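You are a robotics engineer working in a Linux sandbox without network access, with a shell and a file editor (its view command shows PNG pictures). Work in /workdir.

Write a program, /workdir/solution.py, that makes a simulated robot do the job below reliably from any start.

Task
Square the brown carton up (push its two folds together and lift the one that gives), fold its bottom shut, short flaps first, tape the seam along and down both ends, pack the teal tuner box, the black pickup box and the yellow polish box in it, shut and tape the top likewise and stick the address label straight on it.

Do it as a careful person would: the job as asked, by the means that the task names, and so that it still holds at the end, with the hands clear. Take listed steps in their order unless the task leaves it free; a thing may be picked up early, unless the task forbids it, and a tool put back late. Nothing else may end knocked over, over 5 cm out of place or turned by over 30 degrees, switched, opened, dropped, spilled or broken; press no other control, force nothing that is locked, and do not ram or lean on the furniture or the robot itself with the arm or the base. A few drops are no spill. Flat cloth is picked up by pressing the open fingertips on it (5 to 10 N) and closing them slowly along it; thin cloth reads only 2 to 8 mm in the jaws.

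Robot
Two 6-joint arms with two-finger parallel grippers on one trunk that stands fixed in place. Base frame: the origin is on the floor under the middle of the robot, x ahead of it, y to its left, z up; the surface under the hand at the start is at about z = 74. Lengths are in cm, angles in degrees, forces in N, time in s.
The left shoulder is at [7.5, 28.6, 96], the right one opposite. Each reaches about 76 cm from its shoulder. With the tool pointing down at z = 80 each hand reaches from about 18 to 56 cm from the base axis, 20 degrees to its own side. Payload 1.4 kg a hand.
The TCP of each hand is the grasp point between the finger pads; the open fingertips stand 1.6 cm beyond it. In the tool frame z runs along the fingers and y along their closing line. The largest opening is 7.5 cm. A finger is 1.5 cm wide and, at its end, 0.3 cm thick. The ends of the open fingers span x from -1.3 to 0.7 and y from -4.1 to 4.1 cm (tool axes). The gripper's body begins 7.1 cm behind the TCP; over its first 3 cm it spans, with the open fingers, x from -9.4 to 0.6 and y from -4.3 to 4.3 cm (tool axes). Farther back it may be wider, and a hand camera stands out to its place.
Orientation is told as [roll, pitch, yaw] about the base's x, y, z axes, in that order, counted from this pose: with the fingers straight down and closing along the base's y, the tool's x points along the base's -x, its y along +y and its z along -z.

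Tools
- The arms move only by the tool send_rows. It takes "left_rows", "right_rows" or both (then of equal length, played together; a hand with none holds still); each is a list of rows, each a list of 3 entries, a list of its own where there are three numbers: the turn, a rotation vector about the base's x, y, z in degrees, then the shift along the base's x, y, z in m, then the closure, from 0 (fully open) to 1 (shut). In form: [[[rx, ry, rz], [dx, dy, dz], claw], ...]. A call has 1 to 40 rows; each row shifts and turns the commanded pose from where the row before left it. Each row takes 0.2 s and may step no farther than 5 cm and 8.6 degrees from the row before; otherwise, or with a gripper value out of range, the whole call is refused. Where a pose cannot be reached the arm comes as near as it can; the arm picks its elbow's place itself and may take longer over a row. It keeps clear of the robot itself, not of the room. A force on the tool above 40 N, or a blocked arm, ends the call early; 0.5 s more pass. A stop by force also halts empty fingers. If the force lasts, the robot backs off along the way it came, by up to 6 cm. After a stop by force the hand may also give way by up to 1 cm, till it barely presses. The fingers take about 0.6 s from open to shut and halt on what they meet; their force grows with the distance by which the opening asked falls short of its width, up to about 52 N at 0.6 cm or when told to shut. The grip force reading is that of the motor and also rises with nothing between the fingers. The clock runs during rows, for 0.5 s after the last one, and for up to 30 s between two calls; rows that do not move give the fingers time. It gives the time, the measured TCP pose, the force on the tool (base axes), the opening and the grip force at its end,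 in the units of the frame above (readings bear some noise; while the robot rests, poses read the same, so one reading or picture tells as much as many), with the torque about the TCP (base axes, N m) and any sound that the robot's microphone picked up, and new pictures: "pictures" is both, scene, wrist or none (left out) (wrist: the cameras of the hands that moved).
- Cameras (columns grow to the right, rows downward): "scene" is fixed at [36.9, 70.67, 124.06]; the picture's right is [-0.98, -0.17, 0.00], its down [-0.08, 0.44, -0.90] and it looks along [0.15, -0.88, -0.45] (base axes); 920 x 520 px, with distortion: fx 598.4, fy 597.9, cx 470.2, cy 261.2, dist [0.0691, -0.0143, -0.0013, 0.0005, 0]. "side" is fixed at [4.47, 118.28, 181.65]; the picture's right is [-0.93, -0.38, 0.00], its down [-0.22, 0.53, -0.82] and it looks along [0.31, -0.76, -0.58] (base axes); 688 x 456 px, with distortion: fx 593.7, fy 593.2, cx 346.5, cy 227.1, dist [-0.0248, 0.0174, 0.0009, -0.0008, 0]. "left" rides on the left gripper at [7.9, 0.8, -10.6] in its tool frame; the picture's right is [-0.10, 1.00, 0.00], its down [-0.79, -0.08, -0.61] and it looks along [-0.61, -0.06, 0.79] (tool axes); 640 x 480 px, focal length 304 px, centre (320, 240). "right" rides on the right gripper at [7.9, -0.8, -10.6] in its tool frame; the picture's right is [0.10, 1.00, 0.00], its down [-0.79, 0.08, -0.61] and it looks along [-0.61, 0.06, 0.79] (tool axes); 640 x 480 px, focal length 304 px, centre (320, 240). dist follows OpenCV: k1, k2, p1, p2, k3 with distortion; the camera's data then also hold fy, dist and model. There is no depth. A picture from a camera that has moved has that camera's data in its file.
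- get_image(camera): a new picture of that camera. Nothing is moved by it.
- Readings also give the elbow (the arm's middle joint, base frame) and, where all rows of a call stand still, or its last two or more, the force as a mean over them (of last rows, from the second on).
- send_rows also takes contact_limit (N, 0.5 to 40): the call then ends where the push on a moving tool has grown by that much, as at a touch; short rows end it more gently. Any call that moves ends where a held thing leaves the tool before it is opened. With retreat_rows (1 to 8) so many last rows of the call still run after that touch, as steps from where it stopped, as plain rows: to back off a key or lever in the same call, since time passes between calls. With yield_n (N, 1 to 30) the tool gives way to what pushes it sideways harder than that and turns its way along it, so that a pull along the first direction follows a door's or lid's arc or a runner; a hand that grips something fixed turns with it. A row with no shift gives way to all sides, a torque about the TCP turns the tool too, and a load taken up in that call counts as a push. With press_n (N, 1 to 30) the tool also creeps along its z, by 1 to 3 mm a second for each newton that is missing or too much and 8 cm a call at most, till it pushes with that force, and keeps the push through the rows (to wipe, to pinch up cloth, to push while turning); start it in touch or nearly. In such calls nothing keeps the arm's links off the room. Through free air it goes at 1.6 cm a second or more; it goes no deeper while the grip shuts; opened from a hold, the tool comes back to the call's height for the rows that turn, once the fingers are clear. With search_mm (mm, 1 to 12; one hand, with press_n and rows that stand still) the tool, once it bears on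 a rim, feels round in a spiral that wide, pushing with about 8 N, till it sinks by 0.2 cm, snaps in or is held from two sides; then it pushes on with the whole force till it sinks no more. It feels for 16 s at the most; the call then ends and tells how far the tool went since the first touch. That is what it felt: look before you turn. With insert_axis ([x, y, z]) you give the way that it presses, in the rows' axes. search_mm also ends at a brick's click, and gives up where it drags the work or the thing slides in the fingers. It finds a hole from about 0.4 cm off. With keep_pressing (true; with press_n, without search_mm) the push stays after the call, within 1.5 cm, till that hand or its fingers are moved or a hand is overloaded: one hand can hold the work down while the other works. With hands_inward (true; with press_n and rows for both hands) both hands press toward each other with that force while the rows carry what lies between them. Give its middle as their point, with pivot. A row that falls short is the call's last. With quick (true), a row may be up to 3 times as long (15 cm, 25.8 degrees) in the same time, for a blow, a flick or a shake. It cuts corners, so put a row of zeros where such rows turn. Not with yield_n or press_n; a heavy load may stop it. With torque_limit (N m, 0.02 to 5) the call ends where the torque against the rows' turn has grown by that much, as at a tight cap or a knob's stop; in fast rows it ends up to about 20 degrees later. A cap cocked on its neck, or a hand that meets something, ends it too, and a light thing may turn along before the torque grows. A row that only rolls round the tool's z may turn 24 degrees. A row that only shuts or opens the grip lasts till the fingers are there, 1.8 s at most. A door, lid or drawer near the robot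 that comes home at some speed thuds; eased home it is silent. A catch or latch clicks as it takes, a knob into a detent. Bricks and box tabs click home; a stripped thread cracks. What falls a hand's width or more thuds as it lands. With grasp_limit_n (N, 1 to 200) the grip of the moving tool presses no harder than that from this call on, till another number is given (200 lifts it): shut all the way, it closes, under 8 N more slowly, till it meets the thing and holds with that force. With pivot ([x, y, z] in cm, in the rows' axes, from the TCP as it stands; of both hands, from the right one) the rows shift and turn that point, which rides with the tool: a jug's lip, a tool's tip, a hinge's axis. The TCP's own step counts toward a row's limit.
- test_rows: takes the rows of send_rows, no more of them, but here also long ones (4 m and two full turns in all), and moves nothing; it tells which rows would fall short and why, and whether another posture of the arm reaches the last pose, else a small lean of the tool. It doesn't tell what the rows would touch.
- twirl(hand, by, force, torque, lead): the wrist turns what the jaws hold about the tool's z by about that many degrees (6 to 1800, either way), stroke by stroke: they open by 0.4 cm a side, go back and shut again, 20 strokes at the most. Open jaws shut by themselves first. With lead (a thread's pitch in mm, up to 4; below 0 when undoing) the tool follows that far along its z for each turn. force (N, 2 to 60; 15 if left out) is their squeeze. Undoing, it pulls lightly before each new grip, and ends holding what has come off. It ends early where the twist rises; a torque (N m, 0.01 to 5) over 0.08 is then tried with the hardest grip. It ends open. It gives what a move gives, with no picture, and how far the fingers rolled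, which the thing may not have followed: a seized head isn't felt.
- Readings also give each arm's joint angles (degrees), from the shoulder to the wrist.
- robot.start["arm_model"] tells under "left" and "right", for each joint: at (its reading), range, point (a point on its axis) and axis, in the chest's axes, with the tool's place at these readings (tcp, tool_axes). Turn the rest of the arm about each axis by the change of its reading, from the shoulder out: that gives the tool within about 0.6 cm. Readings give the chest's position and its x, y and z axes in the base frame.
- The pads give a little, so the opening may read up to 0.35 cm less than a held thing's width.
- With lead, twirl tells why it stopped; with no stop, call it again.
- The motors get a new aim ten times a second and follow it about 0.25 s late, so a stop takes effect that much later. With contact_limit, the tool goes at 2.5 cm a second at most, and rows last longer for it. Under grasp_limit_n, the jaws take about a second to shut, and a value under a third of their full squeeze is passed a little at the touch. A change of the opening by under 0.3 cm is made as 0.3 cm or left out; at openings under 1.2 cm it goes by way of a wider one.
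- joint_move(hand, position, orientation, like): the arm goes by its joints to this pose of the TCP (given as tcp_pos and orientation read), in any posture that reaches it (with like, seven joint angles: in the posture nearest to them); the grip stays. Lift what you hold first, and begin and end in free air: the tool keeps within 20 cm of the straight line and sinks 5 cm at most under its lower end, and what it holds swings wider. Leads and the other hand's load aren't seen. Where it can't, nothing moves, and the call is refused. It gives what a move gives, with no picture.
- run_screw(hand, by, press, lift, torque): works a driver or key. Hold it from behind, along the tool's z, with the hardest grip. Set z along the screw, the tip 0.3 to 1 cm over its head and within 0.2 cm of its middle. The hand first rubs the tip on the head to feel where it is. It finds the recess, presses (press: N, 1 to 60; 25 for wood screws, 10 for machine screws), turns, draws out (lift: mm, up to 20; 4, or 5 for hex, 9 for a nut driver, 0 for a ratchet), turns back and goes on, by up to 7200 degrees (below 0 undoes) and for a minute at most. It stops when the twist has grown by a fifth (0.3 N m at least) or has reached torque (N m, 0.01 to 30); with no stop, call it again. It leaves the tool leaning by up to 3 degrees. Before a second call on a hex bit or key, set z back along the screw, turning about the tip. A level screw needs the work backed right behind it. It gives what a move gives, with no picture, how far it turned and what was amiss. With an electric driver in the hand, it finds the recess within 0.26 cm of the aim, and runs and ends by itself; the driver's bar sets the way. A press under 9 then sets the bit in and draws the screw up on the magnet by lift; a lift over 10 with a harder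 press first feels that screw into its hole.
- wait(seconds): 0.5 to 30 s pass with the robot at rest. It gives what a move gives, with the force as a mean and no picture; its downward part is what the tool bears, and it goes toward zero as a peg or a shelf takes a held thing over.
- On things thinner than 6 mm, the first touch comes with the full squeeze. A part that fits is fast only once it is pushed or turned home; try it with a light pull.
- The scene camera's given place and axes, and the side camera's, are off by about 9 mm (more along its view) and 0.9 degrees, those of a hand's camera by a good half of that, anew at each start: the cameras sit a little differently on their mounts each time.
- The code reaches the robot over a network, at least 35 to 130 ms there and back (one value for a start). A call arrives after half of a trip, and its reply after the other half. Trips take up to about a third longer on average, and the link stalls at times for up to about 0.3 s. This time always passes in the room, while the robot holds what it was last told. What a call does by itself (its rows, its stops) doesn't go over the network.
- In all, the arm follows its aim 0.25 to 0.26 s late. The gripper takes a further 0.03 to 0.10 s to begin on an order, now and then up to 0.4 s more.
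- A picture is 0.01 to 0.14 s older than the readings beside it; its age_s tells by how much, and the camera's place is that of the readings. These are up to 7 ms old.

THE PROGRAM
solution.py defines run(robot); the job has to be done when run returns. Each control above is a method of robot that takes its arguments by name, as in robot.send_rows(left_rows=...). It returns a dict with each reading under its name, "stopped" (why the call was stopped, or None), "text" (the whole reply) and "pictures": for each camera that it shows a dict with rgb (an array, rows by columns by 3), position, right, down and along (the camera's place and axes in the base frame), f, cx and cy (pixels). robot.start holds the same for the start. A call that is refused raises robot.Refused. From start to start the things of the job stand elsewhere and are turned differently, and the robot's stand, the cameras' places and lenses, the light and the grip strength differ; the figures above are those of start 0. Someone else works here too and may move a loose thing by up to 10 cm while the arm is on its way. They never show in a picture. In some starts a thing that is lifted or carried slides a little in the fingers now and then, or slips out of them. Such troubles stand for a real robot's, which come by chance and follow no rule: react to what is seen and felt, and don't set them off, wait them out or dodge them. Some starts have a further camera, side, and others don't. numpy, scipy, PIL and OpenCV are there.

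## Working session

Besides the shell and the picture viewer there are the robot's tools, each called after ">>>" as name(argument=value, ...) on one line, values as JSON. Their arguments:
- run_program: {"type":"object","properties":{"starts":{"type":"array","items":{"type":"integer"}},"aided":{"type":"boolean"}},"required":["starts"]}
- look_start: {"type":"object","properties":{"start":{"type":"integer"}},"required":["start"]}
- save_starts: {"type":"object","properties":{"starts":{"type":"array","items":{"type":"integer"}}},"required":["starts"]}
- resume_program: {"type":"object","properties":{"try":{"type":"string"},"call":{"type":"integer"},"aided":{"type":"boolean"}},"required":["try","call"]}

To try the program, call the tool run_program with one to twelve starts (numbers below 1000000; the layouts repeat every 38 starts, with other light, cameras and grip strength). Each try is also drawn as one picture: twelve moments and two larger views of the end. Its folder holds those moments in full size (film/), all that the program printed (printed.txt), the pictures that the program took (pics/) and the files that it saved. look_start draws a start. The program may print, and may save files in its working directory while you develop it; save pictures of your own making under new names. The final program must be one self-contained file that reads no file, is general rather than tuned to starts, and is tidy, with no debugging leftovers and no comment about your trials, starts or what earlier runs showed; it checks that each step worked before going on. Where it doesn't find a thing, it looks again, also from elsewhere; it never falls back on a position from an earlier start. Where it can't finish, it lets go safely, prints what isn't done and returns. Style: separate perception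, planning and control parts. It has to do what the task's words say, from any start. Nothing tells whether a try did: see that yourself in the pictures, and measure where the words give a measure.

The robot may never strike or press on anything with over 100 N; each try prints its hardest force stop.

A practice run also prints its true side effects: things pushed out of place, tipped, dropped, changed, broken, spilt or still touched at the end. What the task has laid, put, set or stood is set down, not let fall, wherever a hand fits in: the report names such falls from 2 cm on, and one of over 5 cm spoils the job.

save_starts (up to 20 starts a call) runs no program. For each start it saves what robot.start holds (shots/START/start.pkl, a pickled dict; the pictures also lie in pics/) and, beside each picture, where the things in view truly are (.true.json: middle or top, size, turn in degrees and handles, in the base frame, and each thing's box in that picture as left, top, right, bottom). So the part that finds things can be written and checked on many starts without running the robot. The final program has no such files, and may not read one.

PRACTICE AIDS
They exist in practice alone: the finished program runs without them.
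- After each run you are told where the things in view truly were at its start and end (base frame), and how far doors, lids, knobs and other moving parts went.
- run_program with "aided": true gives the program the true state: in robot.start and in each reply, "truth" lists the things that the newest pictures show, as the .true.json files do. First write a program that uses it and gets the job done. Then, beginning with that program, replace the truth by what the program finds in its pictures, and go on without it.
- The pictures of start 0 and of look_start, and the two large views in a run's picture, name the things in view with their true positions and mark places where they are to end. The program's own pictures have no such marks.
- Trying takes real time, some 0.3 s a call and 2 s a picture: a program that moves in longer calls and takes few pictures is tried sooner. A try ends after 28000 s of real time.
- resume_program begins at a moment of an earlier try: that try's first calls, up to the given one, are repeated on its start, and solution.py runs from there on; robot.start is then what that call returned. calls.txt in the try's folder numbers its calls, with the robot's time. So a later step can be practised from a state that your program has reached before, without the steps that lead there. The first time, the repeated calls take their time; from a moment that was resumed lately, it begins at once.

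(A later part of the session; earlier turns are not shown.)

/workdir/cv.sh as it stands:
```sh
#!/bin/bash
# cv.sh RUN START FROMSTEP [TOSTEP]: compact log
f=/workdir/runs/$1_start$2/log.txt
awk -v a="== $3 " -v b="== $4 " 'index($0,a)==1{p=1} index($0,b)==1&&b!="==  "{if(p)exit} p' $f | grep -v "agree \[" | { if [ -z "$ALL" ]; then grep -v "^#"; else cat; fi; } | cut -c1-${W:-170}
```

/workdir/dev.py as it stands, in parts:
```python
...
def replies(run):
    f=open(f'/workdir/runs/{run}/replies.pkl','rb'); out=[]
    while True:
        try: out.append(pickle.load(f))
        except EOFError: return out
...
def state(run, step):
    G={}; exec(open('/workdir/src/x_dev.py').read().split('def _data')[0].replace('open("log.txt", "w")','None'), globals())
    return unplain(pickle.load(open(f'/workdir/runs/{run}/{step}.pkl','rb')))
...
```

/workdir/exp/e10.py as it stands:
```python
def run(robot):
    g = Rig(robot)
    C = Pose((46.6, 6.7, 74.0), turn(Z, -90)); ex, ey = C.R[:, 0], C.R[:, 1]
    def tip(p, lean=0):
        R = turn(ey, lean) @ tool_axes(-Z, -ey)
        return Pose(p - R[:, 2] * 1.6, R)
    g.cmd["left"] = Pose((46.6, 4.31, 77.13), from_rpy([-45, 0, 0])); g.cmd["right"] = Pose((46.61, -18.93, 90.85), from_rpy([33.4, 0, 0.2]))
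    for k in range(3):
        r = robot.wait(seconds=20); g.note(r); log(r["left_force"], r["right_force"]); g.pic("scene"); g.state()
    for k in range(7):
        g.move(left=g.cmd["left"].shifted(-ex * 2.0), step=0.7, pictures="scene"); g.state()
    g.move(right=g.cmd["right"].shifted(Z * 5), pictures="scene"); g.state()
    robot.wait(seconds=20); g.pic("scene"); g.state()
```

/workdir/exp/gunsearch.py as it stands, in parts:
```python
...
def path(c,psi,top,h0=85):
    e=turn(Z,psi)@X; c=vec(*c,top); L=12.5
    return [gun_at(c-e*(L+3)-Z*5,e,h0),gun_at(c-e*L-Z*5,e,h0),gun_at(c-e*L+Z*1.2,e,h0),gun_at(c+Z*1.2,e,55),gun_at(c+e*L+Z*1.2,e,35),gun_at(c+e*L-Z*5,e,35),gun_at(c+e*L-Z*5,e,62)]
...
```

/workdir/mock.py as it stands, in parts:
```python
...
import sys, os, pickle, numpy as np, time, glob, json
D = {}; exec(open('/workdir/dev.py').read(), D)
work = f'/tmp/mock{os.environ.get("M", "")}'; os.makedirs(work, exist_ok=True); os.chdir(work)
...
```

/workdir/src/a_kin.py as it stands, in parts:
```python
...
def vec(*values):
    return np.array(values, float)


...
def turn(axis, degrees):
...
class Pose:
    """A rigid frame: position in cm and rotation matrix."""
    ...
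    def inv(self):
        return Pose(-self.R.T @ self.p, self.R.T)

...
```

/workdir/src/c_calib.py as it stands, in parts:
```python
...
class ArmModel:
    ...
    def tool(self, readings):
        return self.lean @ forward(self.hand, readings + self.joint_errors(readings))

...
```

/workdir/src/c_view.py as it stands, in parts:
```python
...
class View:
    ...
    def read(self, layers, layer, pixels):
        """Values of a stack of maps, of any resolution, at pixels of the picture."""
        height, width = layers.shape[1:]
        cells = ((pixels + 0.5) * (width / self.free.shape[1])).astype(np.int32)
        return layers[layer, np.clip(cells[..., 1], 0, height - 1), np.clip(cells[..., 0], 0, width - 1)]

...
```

```bash
cd /workdir && cat src/h4_packing.py; grep -n "^def \|^[A-Z_]* =" src/f2_boxes.py
```

```text
# ---------------------------------------------------------------- control: the boxes and the label

BOX_GRIP = 25.0
LABEL_GAP = (0.01, 0.14)


class Packing(Skill):
    """Puts the boxes into the carton with the right hand."""

    way_out = way_back = ()

    def pack(self, name):
        """Takes a box from the table into the carton, unless it is there."""
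        eyes = self.eyes
        for attempt in range(10):
            if name not in eyes.places:
                return
            self.arms.rest("left")
            left = self.arms.posture("left")
            task = plan_berths(self.room, eyes.carton, eyes.flaps, name, left), name, eyes.places[name], left
            plan = plan_packing(self.room, *task)
            if not plan and attempt < 6 and self.nudge(name, plan_nudge(self.room, eyes.table, *task)):
                continue
            plan = plan or plan_packing(self.room, *task, least=0.1)
            if not plan:
                raise Trouble(f"the hand has no room to take the {name}")
            grasp, pick, berth = plan
            self.way_back = pick
            try:
                if self.pick_up(name, grasp, pick):
                    self.put_in(name, berth)
            except Halted:
                self.recover(name)
        raise Trouble(f"the hand does not get the {name} into the carton")

    def nudge(self, name, plan):
        """Slides a box out of a tight place, if there is a plan for that."""
        if plan:
            stages, there = plan
            self.arms.travel("right", stages["above"][0])
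            if self.eyes.stays(name, "right"):
                for stage, pace in DRAG_PACES:
                    self.arms.move({"right": stages[stage]}, pace)
                self.eyes.note(name, there)
                self.eyes.refresh(name, "right")
        return bool(plan)

    def holds(self, name):
        return -0.6 < self.arms.gap("right") - self.room.size(name)[1] < 0.9

    def pick_up(self, name, grasp, aims):
        arms = self.arms
        arms.travel("right", aims[0])
        if not self.eyes.stays(name, "right"):
            return False
        arms.move({"right": aims[1]}, 1.2)
        arms.settle("right")
        arms.grip("right", 0.0, grasp_limit_n=BOX_GRIP)
        if not self.holds(name):
            if abs(arms.gap("right") - self.room.size(name)[2]) < 0.3:
                self.eyes.tip(name)
            self.let_go(aims)
            return False
        self.room.blocks.pop(name)
        arms.load["right"] = placed(box_balls(self.room.size(name)), grasp.inv())
        arms.move({"right": aims[2].changed(gap=0.0)}, 1.5)
        return True

    def let_go(self, pick):
        self.arms.unload("right")
        self.arms.move({"right": pick[1]}, rest=2)
        self.arms.move({"right": pick[0]}, 1.5)

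    def put_in(self, name, aims):
        arms, down = self.arms, [aim.changed(gap=0.0) for aim in aims[:5]]
        arms.travel("right", down[0])
        self.way_out = aims[2::-1]
        for aim in down[:4]:
            arms.move({"right": aim}, 1.5)
            if not self.holds(name) or np.linalg.norm(arms.miss("right")) > 1.2:
                raise Halted(f"the {name} does not go into the carton")
            arms.settle("right", within=0.25)
        arms.move({"right": down[4].changed(push=-Z * 3)}, 0.5)
        arms.unload("right")
        self.eyes.forget(name)
        arms.grip("right", aims[5].gap + 0.2)
        arms.move({"right": aims[5:]}, 1.5)
        self.way_out = ()

    def back_out(self):
        """Draws the hand out of the carton by the way that it went in, and sets a box that it still holds back on the table."""
        arms = self.arms
        for aim in self.way_out:
            if aim.place[2] > arms.place("right")[2]:
                arms.move({"right": aim.changed(gap=None)}, 1.2)
        self.way_out = ()
        if arms.load["right"] is not None and arms.gap("right") > 3:
            arms.travel("right", self.way_back[2].changed(gap=0.0))
            arms.move({"right": self.way_back[1].changed(gap=0.0)}, 1.0)
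            self.let_go(self.way_back)

    def recover(self, name):
        """Finds the box and the carton again after a mishap. A box that was lost over the carton's opening lies in it."""
        arms, eyes = self.arms, self.eyes
        if arms.gap("right") < 1.0:
            arms.unload("right")
        lost = arms.load["right"] is None and name not in self.room.blocks
        if lost and eyes.carton.hull(40).distances(arms.pose("right").p) < -2.5:
            eyes.forget(name)
        if not self.way_out:
            arms.come_off("right")
        self.back_out()
        if name in eyes.places:
            eyes.locate(name, [eyes.look_at("right", eyes.places[name].p, 26)])
        eyes.standing(UPRIGHT)


class Labelling(Skill):
    """Peels the label off its feeder with the right hand and sticks it on the carton with both."""

    def peel(self):
        """Takes the label by its free end; jaws that meet nothing, or the feeder's lip, try again farther in or out."""
        arms, eyes, deeper = self.arms, self.eyes, 0.0
        for _ in range(7):
            style, aims, spot = plan_label(self.room, eyes.carton, eyes.places[LABEL] @ Pose(X * deeper), arms.posture("left"))
            arms.travel("right", aims[0])
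            if not eyes.stays(LABEL, "right"):
                continue
            arms.settle("right")
            arms.move({"right": aims[1]}, 0.8)
            arms.settle("right")
            arms.grip("right", 0.0, grasp_limit_n=FULL_GRIP)
            if not self.holds():
                deeper += 0.6 if arms.gap("right") < LABEL_GAP[0] else -0.8
                arms.move({"right": aims[1]}, rest=2)
                arms.move({"right": aims[0]}, 1.0)
                continue
            arms.move({"right": aims[2]}, 0.5)
            arms.move({"right": aims[3]}, 0.8)
            if not self.holds():
                raise Trouble("it has slipped out of the jaws")
            arms.load["right"] = placed(LABEL_BALLS, label_grasp(20, *style).inv())
            return style, spot
        raise Trouble("the hand does not get hold of it")

    def holds(self):
        return LABEL_GAP[0] < self.arms.gap("right") < LABEL_GAP[1]

    def lay(self, style, spot):
        arms = self.arms
        lay, dabs = plan_laying(self.room, self.eyes.carton, spot, style)
        arms.travel("right", lay[0])
        arms.settle("right")
        arms.load["right"] = None
        arms.move({"right": lay[1:4]}, 0.8)
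        arms.travel("left", dabs[0].away(Z * 2))
        arms.settle("left")
        arms.move({"left": dabs[:5]}, 0.8)
        arms.move({"right": lay[4]}, rest=2)
        arms.move({"right": lay[5]}, 0.6)
        arms.move({"right": lay[6], "left": dabs[5]}, 1.5)
        arms.rest("right")

    def press(self, spot):
        arms = self.arms
        dabs = self.room.choose("left", dab_options(spot, sum(DAB_ROWS, [])), arms.posture("right"), ignore=[CARTON])
        arms.travel("left", dabs[0].away(Z))
        arms.settle("left")
        arms.move({"left": dabs + [dabs[-1].away(Z * 4)]}, 0.8)
5:BERTHS = {"teal tuner box": (4.2, 0.0, (14, 17, 20)), "black pickup box": (-4.5, 0.0, (17, 20)),
7:FLOOR = 2 * CARD - SHUT_HEIGHT
8:BOX_PLAY = 1.7
11:def box_grasps(size):
17:def berth_options(carton, name, size, grasp):
31:def plan_berths(room, carton, flaps, name, other):
42:def pick_options(box, grasp, rolls):
50:def plan_packing(room, berths, name, pose, other, least=0.9):
63:def nudge_options(box, there):
71:def plan_nudge(room, table, berths, name, pose, other):
88:def box_balls(size):
92:LABEL_HOLD = vec(-LABEL_SIZE[0] / 2 + 0.5, 0.0, 0.0)
93:PAD = vec(0.0, 0.0, 0.6)
96:def label_grasp(pitch, camera, swing=0):
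102:def peel_options(label, camera, swing):
110:def lay_options(spot, camera, swing):
122:def dab_options(spot, places, force=7.0):
131:LABEL_OFFSET = 3.2
132:LABEL_BALLS = np.array([(x, y, -drop, 2.0) for x, drop in ((-1, 0.5), (3.5, 2.5)) for y in (-2, 2)])
133:DAB_ROWS = [[(x, y) for y in (0, -2.6, 2.6)] for x in (4.4, 1.5, -1.5, -4.4)]
136:def plan_label(room, carton, label, other):
151:def plan_laying(room, carton, spot, style):
```

```bash
cd /workdir && sed -n 88,175p src/f2_boxes.py; ALL=1 W=200 ./cv.sh 096 74 label | sed -n 50,110p; grep -n "LABEL\|FEEDER" src/d_things.py src/e_things.py src/g_eyes.py
```

```text
def box_balls(size):
    return np.array([(x * (size[0] / 2 - 1.6), y * (size[1] / 2 - 1.6), 0, size[2] / 2 + 0.3) for x in np.linspace(-1, 1, 4) for y in (-1, 1)])


LABEL_HOLD = vec(-LABEL_SIZE[0] / 2 + 0.5, 0.0, 0.0)
PAD = vec(0.0, 0.0, 0.6)


def label_grasp(pitch, camera, swing=0):
    """The tool's pose in the label's frame, whose x leads from the free end along it. The jaws stand one over the other."""
    axes = turn(Y, pitch) @ turn(Z, swing) @ tool_axes(X, camera * Y)
    return Pose(LABEL_HOLD - axes @ PAD, axes)


def peel_options(label, camera, swing):
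    """Ways to take the label by its free end and draw it off the feeder."""
    for pitch in (10, 20, 30):
        around = Aim(label @ label_grasp(pitch, camera, swing), point=PAD, gap=2.4)
        along, held = label.R[:, 0], around.changed(gap=0.0)
        yield pitch / 40, [around.away(-around.pose.R[:, 2] * 4), around, held.away(Z * 1.5 - along * 2), held.away(Z * 8 - along * 6)]


def lay_options(spot, camera, swing):
    """Ways to lower the label on a spot, far end first, and to draw the jaws off it."""
    reach = LABEL_SIZE[0] / 2 - LABEL_HOLD[0] - 0.1
    for pitch in (24, 30, 36):
        aims = []
        for height, share in ((9.5, 0.0), (6.0, 0.0), (3.5, 0.3), (2.8 * math.sin(math.radians(pitch)) + 0.3, 1.0)):
            back = reach - math.sqrt(reach ** 2 - min(height, 6.0) ** 2)
            aims.append(Aim(spot @ label_grasp(20 + share * (pitch - 20), camera, swing).shifted(vec(back, 0, height)), point=PAD, gap=0.0))
        ajar = aims[-1].changed(gap=1.0)
        yield pitch / 60, aims + [ajar, ajar.away(spot.R @ vec(-3, 0, 0.6)), ajar.away(spot.R @ vec(-6, 0, 5))]


def dab_options(spot, places, force=7.0):
    """Ways for the shut left hand to press on places of a spot, three aims for each."""
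    for lean, azimuth, twist in itertools.product((10, 20, 30), range(-90, 91, 30), range(0, 360, 45)):
        axes = spot.R @ turn(Z, azimuth) @ turn(Y, lean) @ turn(Z, twist) @ TOOL_DOWN
        corner = vec(-0.3 - np.sign(round(axes[2, 0], 3)), 0, 1.6)
        down = [Aim.at(spot(*place, 0), axes, corner, -Z * force, 0.0) for place in places]
        yield lean / 40 + (corner[0] < 0) / 2, [aim for dab in down for aim in (dab.away(Z * 1.2), dab, dab.away(Z * 1.2))]


LABEL_OFFSET = 3.2
LABEL_BALLS = np.array([(x, y, -drop, 2.0) for x, drop in ((-1, 0.5), (3.5, 2.5)) for y in (-2, 2)])
DAB_ROWS = [[(x, y) for y in (0, -2.6, 2.6)] for x in (4.4, 1.5, -1.5, -4.4)]


def plan_label(room, carton, label, other):
    """The right hand's grasp on the label, its aims for peeling it, and the spot on one long flap where it is to lie."""
    best, plan, lid = -math.inf, None, [[carton.hull(SHUT_HEIGHT)]] * 7
    for camera, swing in itertools.product((1, -1), (0, -20, 20, -40, 40)):
        ease, peel = room.rank("right", peel_options(label, camera, swing), other, ignore=[LABEL], enough=2.0)
        for half, side in itertools.product((0, 180), (1, -1)) if peel else ():
            spot = carton.pose @ Pose((0, side * LABEL_OFFSET, SHUT_HEIGHT), turn(Z, half))
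            more = room.rank("right", lay_options(spot, camera, swing), ignore=[CARTON], touched=lid, least=0.2, enough=2.0)[0]
            if min(ease, more) - abs(swing) / 25 > best:
                best, plan = min(ease, more) - abs(swing) / 25, ((camera, swing), peel, spot)
    if plan is None:
        raise Trouble("the hand has no room to take it")
    return plan


def plan_laying(room, carton, spot, style):
    """The right hand's aims that lay the label, and the left hand's that press its far half on meanwhile."""
    lay = room.choose("right", lay_options(spot, *style), ignore=[CARTON], touched=[[carton.hull(SHUT_HEIGHT)]] * 7, least=0.2)
    holder = Sweep([aim.posture("right") for aim in lay[3:]])
    return lay, room.choose("left", dab_options(spot, [row[0] for row in DAB_ROWS[:2]]), holder, ignore=[CARTON])
   note address label [ 62.7 -29.3] -5 err [ 0.9 -0.1] -0.2
#400 t801 r [ 53.  -28.7  82.7] F3 g2.4 w 89.7 
#401 t802 r [ 52.9 -28.8  82.5] F1 g2.4 w 89.7 
#402 t803 r [ 56.6 -29.2  81.2] F3 g2.4 w 89.7 
#403 t804 r [ 57.1 -29.3  82.5] F4 g0.0 w 89.7 
#404 t806 r [ 56.8 -29.3  81.4] F2 g2.4 w 89.7 
#405 t808 r [ 52.8 -28.9  82.5] F4 g2.4 w 89.7 
#406 t809 r [ 53.6 -28.8  82.9] F2 g2.4 w 89.7 
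#408 t814 r [ 54.6 -31.   97.9] F1 g2.4 w 89.7 
#410 t817 r [ 57.3 -22.9  97.9] F6 g2.4 w 89.7 
   note address label [ 58.5 -28.3] 0 err [0.1 0.1] -1.0
#412 t823 r [ 49.7 -28.5  83.5] F2 g2.4 w 89.7 
   note address label [ 57.1 -28.3] -4 err [-1.3  0.1] -4.6
!  MISHAP the hand does not get hold of it ['label:2991', 'g:3076', 'peel:2867']
   TRUE [42.8 -0.1 79.2] 36.0 up 0 wall 89.7 B [90, 90, 90, 90] T [90, 90, 90, 90]
#415 t824 l [ 30.8  31.7 102.7] F1 g5.98 w 89.7 
#416 t825 l [ 30.   31.9 106.6] F5 g5.98 w 89.7 
#417 t826 r [ 49.8 -28.4  83.7] F3 g2.4 w 89.7 
#418 t828 r [ 45.9 -28.4  90.6] F3 g2.4 w 89.7 
#419 t832 r [ 30.9 -31.9 103. ] F2 g2.4 w 89.7 
#420 t833 l [ 30.8  32.  102.6] F2 g5.98 w 89.7 
#421 t835 l [37.   9.3 98.8] F5 g5.98 w 89.7 
#423 t838 r [37.2 -9.  98.6] F4 g2.4 w 89.7 
   SEEN [42.9 -0.4 79.3] 36.3 shear 0 [90 84 72 75] agree 0.16 views 2 cpu 0.47
   TRUE [42.8 -0.1 79.2] 36.0 up 0 wall 89.7 B [90, 90, 90, 90] T [90, 90, 90, 90]
#425 t840 l [41.6  4.6 98.4] F5 g5.98 w 89.7 
#427 t843 l [ 30.9  32.  102.7] F4 g5.98 w 89.7 
#428 t845 r [41.9 -5.1 98.2] F6 g2.4 w 89.7 
#430 t848 r [ 30.9 -32.1 102.8] F3 g2.4 w 89.7 
   label seen None
#431 t853 r [ 49.3 -28.1  83.3] F3 g2.4 w 89.7 
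   note address label [ 57.  -28.3] -4 err [-1.4  0.1] -5.3
   note address label [ 57.1 -28.3] -4 err [-1.3  0.1] -4.6
#433 t854 r [ 49.3 -28.   83.1] F3 g2.4 w 89.7 
#434 t856 r [ 52.9 -28.3  81.2] F2 g2.4 w 89.7 
#435 t857 r [ 52.9 -28.3  81. ] F3 g2.4 w 89.7 
#436 t858 r [ 52.7 -28.3  80.9] F2 g0.0 w 89.7 
#437 t859 r [ 52.8 -28.3  81. ] F2 g2.4 w 89.7 
#438 t861 r [ 49.4 -28.   83.2] F4 g2.4 w 89.7 
#439 t862 r [ 50.  -28.   83.2] F2 g2.4 w 89.7 
   note address label [ 57.4 -28.3] -4 err [-1.   0.1] -5.5
   note address label [ 57.1 -28.3] -4 err [-1.3  0.1] -4.6
#441 t863 r [ 49.9 -28.1  83. ] F3 g2.4 w 89.7 
#442 t865 r [ 53.3 -28.3  81. ] F4 g2.4 w 89.7 
#443 t866 r [ 53.4 -28.4  80.9] F1 g0.0 w 89.7 
#444 t868 r [ 53.4 -28.3  81. ] F1 g2.4 w 89.7 
#445 t869 r [ 50.  -28.1  83.2] F2 g2.4 w 89.7 
#446 t871 r [ 50.7 -28.   83.5] F4 g2.4 w 89.7 
#448 t875 r [ 49.1 -30.2  97.9] F7 g2.4 w 89.7 
#450 t878 r [ 51.6 -22.   97.8] F4 g2.4 w 89.7 
#452 t882 r [ 25.9 -29.5  92. ] F3 g2.4 w 89.7 
#454 t885 r [ 45.8 -30.   91.8] F4 g2.4 w 89.7 
#456 t887 r [ 38.1 -13.2  91.1] F2 g2.4 w 89.7 
#458 t889 r [ 23.7 -20.7  91.3] F1 g2.4 w 89.7 
#460 t891 r [ 30.7 -31.9 103. ] F3 g2.4 w 89.7 
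#461 t894 l [26.1 34.1 92.3] F2 g5.98 w 89.7 
#463 t896 l [45.8 27.9 92.1] F4 g5.98 w 89.7 
#465 t898 l [37.7 11.6 92.1] F3 g5.98 w 89.7 
#467 t901 l [21.  16.4 91.9] F2 g5.98 w 89.7 
#469 t903 l [ 30.7  32.1 102.6] F2 g5.98 w 89.7 
!  MISHAP the address label is not to be seen ['label:2991', 'g:3076', 'peel:2850', 'stays:2208', 'locate:2203', 'seek:2192']
src/d_things.py:5:CARTON, GUN, LABEL = "brown carton", "tape gun", "address label"
src/d_things.py:103:LABEL_SIZE = vec(11.4, 7.6, 0.02)
src/d_things.py:104:LABEL_HEIGHT = 7.5
src/d_things.py:105:FEEDER = Block(Pose((2.8, 0, -3.8)), (10.8, 11.6, 7.4))
src/d_things.py:106:UNDER_LABEL = Block(Pose(-Z * LABEL_HEIGHT / 2), LABEL_SIZE + Z * LABEL_HEIGHT)
src/e_things.py:37:    return Shape().solid(Block(Pose(), LABEL_SIZE), "white", 0.8)
src/e_things.py:54:          LABEL: Thing(label_shape().solid(FEEDER, "dark", 1.3), [FEEDER, UNDER_LABEL], LABEL_HEIGHT, range(0, 360, 12)),
src/e_things.py:58:SOUND_LABEL = 0.05
src/g_eyes.py:170:            if min(fit.agreement(pose)) > SOUND_LABEL:
```

```bash
cd /workdir && cat > /tmp/lab.py <<'EOF'
exec(open('/workdir/dev.py').read())
import re
for run in sorted(glob.glob('/workdir/runs/0[89]*_start*')):
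    name=os.path.basename(run)
    if name[:3] not in ('089','090','091','095','096'): continue
    try: S=state(name,'label')
    except Exception as e: continue
    M=S['arms']['models']; off=S['offset']; n0=S['n']
    R=[x for x in replies(name) if x[0]>n0]
    k=0
    for i,(n,r,T) in enumerate(R):
        if i and r['right_finger_gap']<0.5 and R[i-1][1]['right_finger_gap']>2:
            out=[]
            for j in (i-1,i):
                rr,TT=R[j][1:]; t=TT['address label']
                P=M['right'].tool(np.delete(np.array(rr['right_joint angles'],float),2))
                Lp=Pose(np.array(t['centre'])+off,turn(Z,t['yaw']+90)); Q=Lp.inv()@P
                out.append(Q(vec(0,0,0.6)))
            print(name,n,'pad before',out[0].round(2),'after',out[1].round(2),'toolz',Q.R[:,2].round(2),'y',Q.R[:,1].round(2),'gap',r['right_finger_gap'],'F',np.round(r['right_force']),'stop' if r['stopped'] else '', 'Lpos',np.round(t['centre'][:2]))
            k+=1
            if k>=3: break
EOF
OMP_NUM_THREADS=1 python3 /tmp/lab.py 2>&1 | cut -c1-200
```

```text
089_start14 493 pad before [-4.7  0.  -0.1] after [-4.6  0.   0.2] toolz [ 0.9  0.  -0.3] y [ 0.3 -0.   0.9] gap 0.04 F [-3. -1.  3.]  Lpos [ 64. -31.]
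089_start37 433 pad before [-3.9 -0.6  0.1] after [-3.9 -0.5  0.1] toolz [ 1.  -0.1 -0.2] y [ 0.2 -0.   1. ] gap 0.36 F [-4. -2.  1.]  Lpos [ 70. -30.]
089_start8 361 pad before [-4.5 -0.1  0.1] after [-4.5 -0.1  0.3] toolz [ 0.9 -0.3 -0.3] y [0.3 0.  0.9] gap 0.03 F [-3. -0.  3.]  Lpos [ 59. -41.]
090_start43 324 pad before [-5.1  0.1 -0. ] after [-5.1  0.1  0.3] toolz [ 0.9  0.  -0.3] y [0.3 0.  0.9] gap 0.04 F [-4. -0.  6.]  Lpos [ 62. -37.]
090_start50 354 pad before [-5.   0.2  0.1] after [-5.   0.   0.2] toolz [ 0.9 -0.3 -0.1] y [-0.1  0.  -1. ] gap 0.04 F [-3.  1.  4.]  Lpos [ 70. -43.]
090_start75 401 pad before [-5.2 -0.2  0. ] after [-5.1 -0.2  0.2] toolz [ 1.   0.  -0.1] y [0.1 0.  1. ] gap 0.03 F [-3. -2.  1.]  Lpos [ 70. -30.]
091_start39 838 pad before [-5.2  0.2 -0.1] after [-5.   0.1  0.2] toolz [ 0.9 -0.3 -0.3] y [0.3 0.  0.9] gap 0.03 F [-2. -2.  3.]  Lpos [ 55. -39.]
091_start41 353 pad before [-5.2 -0.  -0. ] after [-5.   0.   0.3] toolz [ 0.7 -0.7 -0.2] y [-0.3 -0.  -0.9] gap 0.03 F [-3.  1.  4.]  Lpos [ 60. -34.]
091_start42 351 pad before [-5.1  0.1 -0. ] after [-5.1 -0.1  0.5] toolz [ 0.8 -0.4 -0.4] y [-0.5 -0.  -0.9] gap 0.03 F [-3.  0.  5.]  Lpos [ 64. -35.]
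091_start44 366 pad before [-5.1  0.1 -0.1] after [-4.9  0.1  0.5] toolz [ 0.9 -0.  -0.3] y [ 0.3 -0.   0.9] gap 0.01 F [-4. -1.  4.]  Lpos [ 69. -29.]
091_start44 378 pad before [-5.  -0.5 -0.1] after [-4.8 -0.6  0.5] toolz [ 0.9 -0.  -0.3] y [0.3 0.  0.9] gap 0.03 F [-4. -0.  3.]  Lpos [ 69. -29.]
091_start45 345 pad before [-5.2 -0.1 -0.2] after [-5.1 -0.   0.5] toolz [ 0.9  0.  -0.3] y [ 0.3 -0.   0.9] gap 0.02 F [-3. -1.  2.]  Lpos [ 64. -38.]
091_start48 359 pad before [-5.2 -0.3 -0. ] after [-5.2 -0.3  0.3] toolz [ 0.9 -0.  -0.3] y [ 0.3 -0.   0.9] gap 0.03 F [-6. -1.  5.]  Lpos [ 64. -33.]
091_start49 360 pad before [-5.3  0.   0.1] after [-5.1  0.   0.5] toolz [ 0.9  0.  -0.3] y [ 0.3 -0.   0.9] gap 0.02 F [-3. -0.  3.]  Lpos [ 66. -29.]
091_start51 409 pad before [-5.1  0.1 -0. ] after [-5.1  0.2  0.4] toolz [ 0.9 -0.  -0.3] y [ 0.3 -0.   0.9] gap 0.03 F [-4.  1.  4.]  Lpos [ 64. -28.]
091_start53 388 pad before [-5.2 -0.  -0. ] after [-5.1  0.1  0.3] toolz [ 0.9  0.  -0.3] y [0.3 0.  0.9] gap 0.02 F [-1. -0.  5.]  Lpos [ 64. -28.]
095_start54 360 pad before [-5.1 -0.2  0. ] after [-5.  -0.2  0.2] toolz [ 0.9  0.  -0.3] y [0.3 0.  0.9] gap 0.04 F [-5. -0.  4.]  Lpos [ 61. -33.]
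095_start55 396 pad before [-5.2  0.1  0. ] after [-5.1  0.2  0.3] toolz [ 0.9  0.  -0.3] y [ 0.3 -0.   0.9] gap 0.04 F [-4.  2.  4.]  Lpos [ 63. -32.]
095_start60 347 pad before [-5.1 -0.   0. ] after [-5.1  0.   0.3] toolz [ 0.9 -0.  -0.3] y [ 0.3 -0.   0.9] gap 0.03 F [-5. -1.  4.]  Lpos [ 64. -28.]
095_start61 496 pad before [-4.9  0.1 -0.1] after [-4.8  0.1  0.4] toolz [ 0.9 -0.3 -0.3] y [0.3 0.  0.9] gap 0.03 F [-3. -1.  2.]  Lpos [ 67. -30.]
095_start62 371 pad before [-5.1 -0.1 -0. ] after [-4.9 -0.1  0.5] toolz [ 1.   0.  -0.3] y [-0.3  0.  -1. ] gap 0.04 F [-4.  0.  5.]  Lpos [ 58. -34.]
095_start63 445 pad before [-5.1  0.1  0. ] after [-5.1  0.2  0.2] toolz [ 0.9  0.  -0.3] y [0.3 0.  0.9] gap 0.04 F [-3. -1.  4.]  Lpos [ 59. -28.]
095_start64 390 pad before [-5.2  0.  -0.1] after [-5.1  0.   0.5] toolz [ 0.8 -0.4 -0.4] y [-0.5 -0.  -0.9] gap 0.04 F [-6. -0.  7.]  Lpos [ 59. -31.]
095_start65 348 pad before [-5.2  0.3 -0.1] after [-5.1  0.3  0.5] toolz [ 0.9  0.  -0.3] y [ 0.3 -0.   0.9] gap 0.02 F [-3. -1.  5.]  Lpos [ 64. -34.]
096_start57 379 pad before [-5.2 -0.  -0.1] after [-5.1  0.1  0.4] toolz [ 0.9  0.  -0.3] y [ 0.3 -0.   0.9] gap 0.02 F [-4.  1.  3.]  Lpos [ 68. -29.]
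096_start58 409 pad before [-5.2  0.2 -0. ] after [-5.   0.1  0.5] toolz [ 0.9 -0.  -0.5] y [-0.5  0.  -0.9] gap 0.03 F [-4.  2.  6.]  Lpos [ 66. -28.]
096_start68 454 pad before [-5.2  0.1 -0. ] after [-5.1  0.1  0.3] toolz [ 0.9 -0.3 -0.3] y [0.3 0.  0.9] gap 0.03 F [-2. -0.  3.]  Lpos [ 67. -32.]
096_start69 418 pad before [-5.1  0.1  0. ] after [-5.1  0.2  0.2] toolz [ 1.   0.  -0.1] y [ 0.1 -0.   1. ] gap 0.02 F [-5.  1.  2.]  Lpos [ 70. -37.]
096_start70 406 pad before [-5.1 -0.   0.1] after [-5.1 -0.1  0.3] toolz [ 0.9 -0.3 -0.3] y [-0.3 -0.  -0.9] gap 0.03 F [-2.  0.  3.]  Lpos [ 65. -32.]
096_start71 363 pad before [-5.1  0.   0.1] after [-5.1  0.1  0.3] toolz [ 0.9  0.  -0.3] y [0.3 0.  0.9] gap 0.03 F [-3.  1.  4.]  Lpos [ 61. -32.]
096_start72 369 pad before [-5.2 -0.1  0.1] after [-5.1 -0.2  0.7] toolz [ 0.9  0.  -0.4] y [-0.4 -0.  -0.9] gap 0.02 F [ 2. -1. -2.] stop Lpos [ 54. -33.]
096_start72 400 pad before [-5.1 -0.   0.2] after [-5.1  0.1  0.7] toolz [ 0.9  0.  -0.4] y [ 0.4 -0.   0.9] gap 0.02 F [1. 1. 0.] stop Lpos [ 52. -30.]
096_start74 362 pad before [-5.3  0.1 -0. ] after [-5.2  0.2  0.4] toolz [ 0.9  0.  -0.3] y [ 0.3 -0.   0.9] gap 0.01 F [-3. -1.  4.]  Lpos [ 63. -29.]
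096_start74 374 pad before [-6.3  0.1 -0.2] after [-6.1  0.1  0.7] toolz [ 1.   0.  -0.3] y [ 0.3 -0.   1. ] gap 0.01 F [-4. -0.  3.]  Lpos [ 63. -29.]
096_start74 384 pad before [-5.6  0.1  0.1] after [-5.8  0.2  0.5] toolz [ 0.9  0.  -0.3] y [ 0.3 -0.   0.9] gap 0.01 F [-2. -1.  4.]  Lpos [ 62. -29.]
```

```bash
cd /workdir && ALL=1 W=190 ./cv.sh 096 73 fold2 | head -90; cat src/h2_folding.py
```

```text
== fold2 from call 306 cpu 78 MB 313
#307 t626 l [51.3  6.4 95.5] F6 g4.0 w 89.9 
#308 t630 r [33.5 -6.2 94.7] F2 g3.78 w 89.9 
#309 t630 l [51.5  6.5 91.9] F6 g4.0 r [33.4 -6.2 91.2] F2 g3.78 w 89.9 
#310 t631 l [51.7  6.3 92. ] F6 g4.0 r [33.4 -6.1 90.9] F1 g3.78 w 89.9 
#311 t632 l [51.6  6.4 91.9] F1 g4.0 w 89.9 
#312 t633 l [51.6  6.5 91.7] F5 g4.0 w 89.9 
#313 t637 l [45.6  1.7 86.5] F5 g4.0 r [37.6 -3.  84. ] F6 g1.62 w 89.9 
#314 t640 l [48.7  4.3 96. ] F6 g4.0 w 89.9 
#315 t642 l [37.4  6.5 97.9] F2 g4.0 w 89.9 
   SEEN [43.4 -1.3 79.3] 39.9 shear 0 [39 93  0  0] agree 0.31 views 1 cpu 0.4
   TRUE [43.2 -1.1 79.2] 39.0 up 0 wall 89.9 B [90, 90, 90, 90] T [40, 98, 1, 0]
#317 t644 l [45.6  2.4 95. ] F5 g7.49 w 89.9 
#318 t645 l [45.6  2.4 91.2] F1 g7.49 w 89.9 
#319 t648 l [42.5 -0.1 84. ] F4 g7.49 w 89.9 
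#320 t650 l [42.5 -0.1 83.7] F5 g7.49 r [33.2 -6.4 93.5] F2 g1.66 w 89.9 
#321 t652 r [ 36.5 -14.2  97. ] F3 g1.66 w 89.9 
   SEEN [43.3 -0.9 79.3] 39.2 shear 0 [93 78  0  0] agree 0.19 views 1 cpu 0.36
   TRUE [43.2 -1.1 79.2] 39.0 up 0 wall 89.9 B [90, 90, 90, 90] T [96, 96, 1, 0]
!  MISHAP the short flaps are not held down ['fold:2950', 'fold:2508', 'g:3076', 'span:2541']
   TRUE [43.2 -1.1 79.2] 39.0 up 0 wall 89.9 B [90, 90, 90, 90] T [96, 96, 1, 0]
#324 t654 l [42.5 -0.1 83.6] F5 g7.49 w 89.9 
#325 t656 l [41.2  1.3 91.4] F2 g7.49 w 89.9 
#326 t657 r [ 36.5 -14.3  97. ] F3 g1.66 w 89.9 
#327 t658 r [ 36.5 -14.3  97. ] F3 g3.64 w 89.9 
#328 t660 r [ 36.2 -17.1 104.5] F4 g3.64 w 89.9 
#329 t662 r [ 30.7 -32.2 102.6] F3 g3.64 w 89.9 
#330 t665 l [ 31.   31.9 102.5] F3 g7.49 w 89.9 
#331 t667 l [38.4  8.1 97.6] F4 g7.49 w 89.9 
#333 t670 r [ 36.8 -11.1  98.7] F4 g3.64 w 89.9 
   SEEN [43.4 -1.3 79.3] 39.1 shear 0 [57 57  0  3] agree 0.22 views 2 cpu 1.24
   TRUE [43.2 -1.1 79.2] 39.0 up 0 wall 89.9 B [90, 90, 90, 90] T [56, 58, 1, 0]
#335 t680 l [51.8  6.4 95.2] F3 g4.0 w 89.9 
#336 t683 r [33.4 -6.1 94.5] F2 g3.64 w 89.9 
#337 t684 l [51.8  6.4 91.7] F7 g4.0 r [33.4 -6.1 90.9] F1 g3.64 w 89.9 
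#338 t688 l [44.9  1.3 86.7] F3 g4.0 r [37.5 -3.1 83.8] F4 g1.58 w 89.9 
#339 t691 l [48.8  4.1 96.4] F9 g4.0 w 89.9 
#340 t693 l [37.5  6.2 98.1] F4 g4.0 w 89.9 
   SEEN [43.5 -1.2 79.3] 38.8 shear 0 [57 93  0  0] agree 0.3 views 1 cpu 0.37
   TRUE [43.2 -1.1 79.2] 39.0 up 0 wall 89.9 B [90, 90, 90, 90] T [56, 100, 1, 0]
#342 t695 l [45.8  2.5 95.2] F6 g7.49 w 89.9 
#343 t696 l [45.7  2.5 91.1] F2 g7.49 w 89.9 
#344 t699 l [42.4 -0.1 84. ] F4 g7.49 w 89.9 
#345 t702 l [42.4  0.1 83.8] F3 g7.49 r [33.2 -6.5 93.7] F4 g1.66 w 89.9 
#346 t704 r [ 36.5 -14.   97.3] F1 g1.66 w 89.9 
   SEEN [43.3 -1.  79.3] 39.0 shear 0 [93 66  0  0] agree 0.21 views 1 cpu 0.39
   TRUE [43.2 -1.1 79.2] 39.0 up 0 wall 89.9 B [90, 90, 90, 90] T [96, 96, 1, 0]
!  MISHAP the short flaps are not held down ['fold:2950', 'fold:2508', 'g:3076', 'span:2541']
   TRUE [43.2 -1.1 79.2] 39.0 up 0 wall 89.9 B [90, 90, 90, 90] T [96, 96, 1, 0]
#349 t706 l [42.4 -0.1 83.7] F7 g7.49 w 89.9 
#350 t707 l [41.3  1.5 91.3] F4 g7.49 w 89.9 
#351 t708 r [ 36.4 -14.1  97.4] F1 g1.66 w 89.9 
#352 t709 r [ 36.3 -14.   97.4] F1 g3.64 w 89.9 
#353 t711 r [ 35.9 -16.8 104.6] F5 g3.64 w 89.9 
#354 t714 r [ 30.8 -32.2 102.7] F3 g3.64 w 89.9 
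#355 t717 l [ 30.5  31.9 102.4] F3 g7.49 w 89.9 
#356 t719 l [38.6  8.  97.3] F4 g7.49 w 89.9 
#358 t721 r [ 36.9 -11.4  98.6] F2 g3.64 w 89.9 
   SEEN [43.4 -1.3 79.3] 39.2 shear 0 [57 60  0  3] agree 0.2 views 2 cpu 1.38
   TRUE [43.2 -1.1 79.2] 39.0 up 0 wall 89.9 B [90, 90, 90, 90] T [56, 60, 1, 0]
#360 t732 l [51.8  6.3 95. ] F6 g4.0 w 89.9 
#361 t736 r [33.5 -6.2 94.6] F4 g3.64 w 89.9 
#362 t737 l [51.7  6.3 91.4] F1 g4.0 r [33.2 -6.4 91. ] F3 g3.64 w 89.9 
#363 t737 l [51.7  6.3 91.7] F5 g4.0 r [33.2 -6.3 90.9] F5 g3.64 w 89.9 
#364 t738 r [33.5 -6.2 91. ] F5 g3.64 w 89.9 
#365 t739 r [33.5 -6.2 91. ] F1 g3.64 w 89.9 
#366 t743 l [44.9  1.3 86.9] F4 g4.0 r [37.4 -3.4 83.8] F4 g1.44 w 89.9 
#367 t746 l [48.7  4.2 96.5] F3 g4.0 w 89.9 
#368 t748 l [37.8  6.2 97.9] F4 g4.0 w 89.9 
   SEEN [43.4 -1.3 79.3] 38.9 shear 0 [57 93  0  0] agree 0.31 views 1 cpu 0.43
   TRUE [43.2 -1.1 79.2] 39.0 up 0 wall 89.9 B [90, 90, 90, 90] T [56, 100, 1, 0]
#370 t750 l [46.   2.4 95.2] F2 g7.49 w 89.9 
#371 t751 l [45.7  2.5 91.2] F3 g7.49 w 89.9 
#372 t752 l [45.7  2.5 91.1] F2 g7.49 w 89.9 
#373 t755 l [42.2 -0.1 83.8] F4 g7.49 w 89.9 
#374 t757 l [42.2 -0.  83.7] F5 g7.49 r [33.3 -6.5 93.9] F2 g1.48 w 89.9 
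#375 t760 r [ 36.6 -14.2  97. ] F2 g1.48 w 89.9 
   SEEN [43.3 -1.1 79.3] 39.2 shear 0 [93 45  0  0] agree 0.21 views 1 cpu 0.32
   TRUE [43.2 -1.1 79.2] 39.0 up 0 wall 89.9 B [90, 90, 90, 90] T [96, 96, 1, 0]
!  MISHAP the short flaps are not held down ['fold:2950', 'fold:2508', 'g:3076', 'span:2541']
   TRUE [43.2 -1.1 79.2] 39.0 up 0 wall 89.9 B [90, 90, 90, 90] T [96, 96, 1, 0]
#378 t761 l [42.2 -0.2 83.6] F4 g7.49 w 89.9 
#379 t763 l [41.   1.5 91.2] F2 g7.49 w 89.9 
#380 t764 r [ 36.6 -14.3  97.1] F1 g1.48 w 89.9 
#381 t766 r [ 36.1 -17.1 104.4] F4 g1.48 w 89.9 
#382 t768 r [ 30.9 -32.1 102.8] F3 g1.48 w 89.9 
#383 t771 l [ 30.9  32.1 102.3] F3 g7.49 w 89.9 
!! TROUBLE the short flaps are not held down ['do:2909', 'fold:2950', 'fold:2508', 'g:3076', 'span:2541']
   TRUE [43.2 -1.1 79.2] 39.0 up 0 wall 89.9 B [90, 90, 90, 90] T [57, 60, 1, 0]


# ---------------------------------------------------------------- control: folding the flaps

FULL_GRIP = 200.0


class Folding(Skill):
    """Folds the four flaps of the carton's upper end in and holds them down."""

    def fold(self):
        """Goes on from the state in which the flaps were last seen, till the long ones lie half shut over the short ones."""
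        near, far = self.eyes.flaps[1]
        if far < BENT:
            self.span()
        if min(near, far) < BENT:
            self.near_flap(self.far_flap(far if far >= BENT else 0))
        self.eyes.standing(HALF_SHUT, FAR_BENT, SHORT_BENT)
        if self.eyes.flaps[1].min() < BENT:
            raise Trouble("the long flaps do not stay bent")

    def short_flaps(self):
        """Folds them in, one with each hand. Returns the aims of both."""
        arms = self.arms
        left, right = plan_short_flaps(self.room, self.eyes.carton)
        arms.travel("left", left[0])
        arms.travel("right", right[0])
        arms.move({"left": left[1], "right": right[1]})
        arms.settle(*SIDE)
        arms.move({"left": left[2:], "right": right[2:]}, 1.0)
        return left, right

    def span(self):
        """Folds the short flaps in, and leaves the open left hand holding them with a fingertip on each."""
        arms = self.arms
        left, right = self.short_flaps()
        arms.move({"left": [left[5].away(0), left[4].away(0), left[3].away(Z), left[3].away(Z * 5)]}, 1.2)
        carton = self.eyes.standing(ONE_SHUT, hands=["left"])
        arms.travel("left", span_aim(carton, 28, 0).away(Z * 4))
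        arms.move({"left": span_aim(carton, 28, 0)}, 1.2)
        arms.settle("left")
        arms.move({"left": [span_aim(carton, *station) for station in ((45, 0.2), (60, 0.5), (76, 0.9), (93, 1.0))]}, 1.0)
        seam = carton.pose.R[:, 0]
        arms.move({"left": arms.aim["left"].changed(push=-Z * 6, point=vec(0.7, 0, 1.6)),
                   "right": [right[7].away(shift) for shift in (0, Z * 2 - seam * 2, Z * 9 - seam * 6)]}, 1.5)
        self.eyes.standing(SHORT_SHUT, hands=["right"])
        if self.eyes.flaps[0].min() < 80:
            raise Trouble("the short flaps are not held down")

    def far_flap(self, start):
        """Bends the far long flap on from an angle, over the short ones; the right hand keeps hold of it. Returns that hand's aims."""
        arms = self.arms
        far = plan_far_flap(self.room, self.eyes.carton, start, arms.posture("left"))
        arms.travel("right", far[0])
        arms.move({"right": far[1]}, 1.2)
        arms.settle("right")
        arms.grip("right", 0.0, grasp_limit_n=FULL_GRIP)
        if arms.gap("right") < CARD / 3:
            raise Trouble("the hand does not get hold of the far flap")
        arms.move({"right": far[3:5]}, 1.0)
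        if np.linalg.norm(arms.miss("right")) > 2.0:
            raise Trouble("the far flap is caught")
        arms.move({"right": far[5]}, 1.0)
        if not start:
            arms.withdraw("left", 12)
        return far

    def near_flap(self, far):
        """Bends the near long flap down while the right hand braces the carton by the far one, and then the far one too."""
        arms, carton = self.arms, self.eyes.standing(FAR_BENT, hands=["left"])
        near = plan_near_flap(self.room, carton, far[5:])
        arms.travel("left", near[0])
        arms.move({"left": near[1]}, 1.2)
        arms.settle("left")
        against = [far[5].changed(push=far[5].push - aim.push * vec(0.9, 0.9, 0)) for aim in near[2:]]
        arms.move({"left": near[2:], "right": against}, 0.8)
        pin = near[-1].closed_on_point(1.0).changed(push=-Z * 11)
        arms.move({"left": pin}, 0.8)
        arms.move({"right": far[6:]}, 0.8, rest=15)
        arms.move({"right": [aim.away(0) for aim in (far[8], far[7], far[4].changed(gap=3.5))]}, 1.0)
        arms.withdraw("right", 5)
        arms.move({"left": [near[-1]] + [aim.away(0) for aim in near[7:4:-1]] + [near[5].away(Z * 4 + carton.pose.R[:, 1] * 2)]}, 1.2)

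    def hold_down(self, taped):
        """Leaves the right hand pressing on the seam, which may bear some tape. Returns its aims for moving beside it."""
        arms = self.arms
        hold, aside = plan_hold(self.room, self.eyes.carton, max(self.eyes.flaps[1, 1], 48 * taped))
        arms.rest("left")
        arms.travel("right", hold[0])
        arms.settle("right")
        arms.move({"right": hold[1:]}, 0.8)
        before = self.eyes.carton.pose
        shift, spin = before.gap(self.eyes.standing(SHUT, hands=["left"]).pose)
        if arms.miss("right")[2] > 1.2 or np.linalg.norm(arms.miss("right")) > 2.4 or shift > 1.5 or spin > 6 or not taped and self.eyes.flaps[1].min() < 65:
            raise Trouble("the flaps do not go down")
        return aside
```

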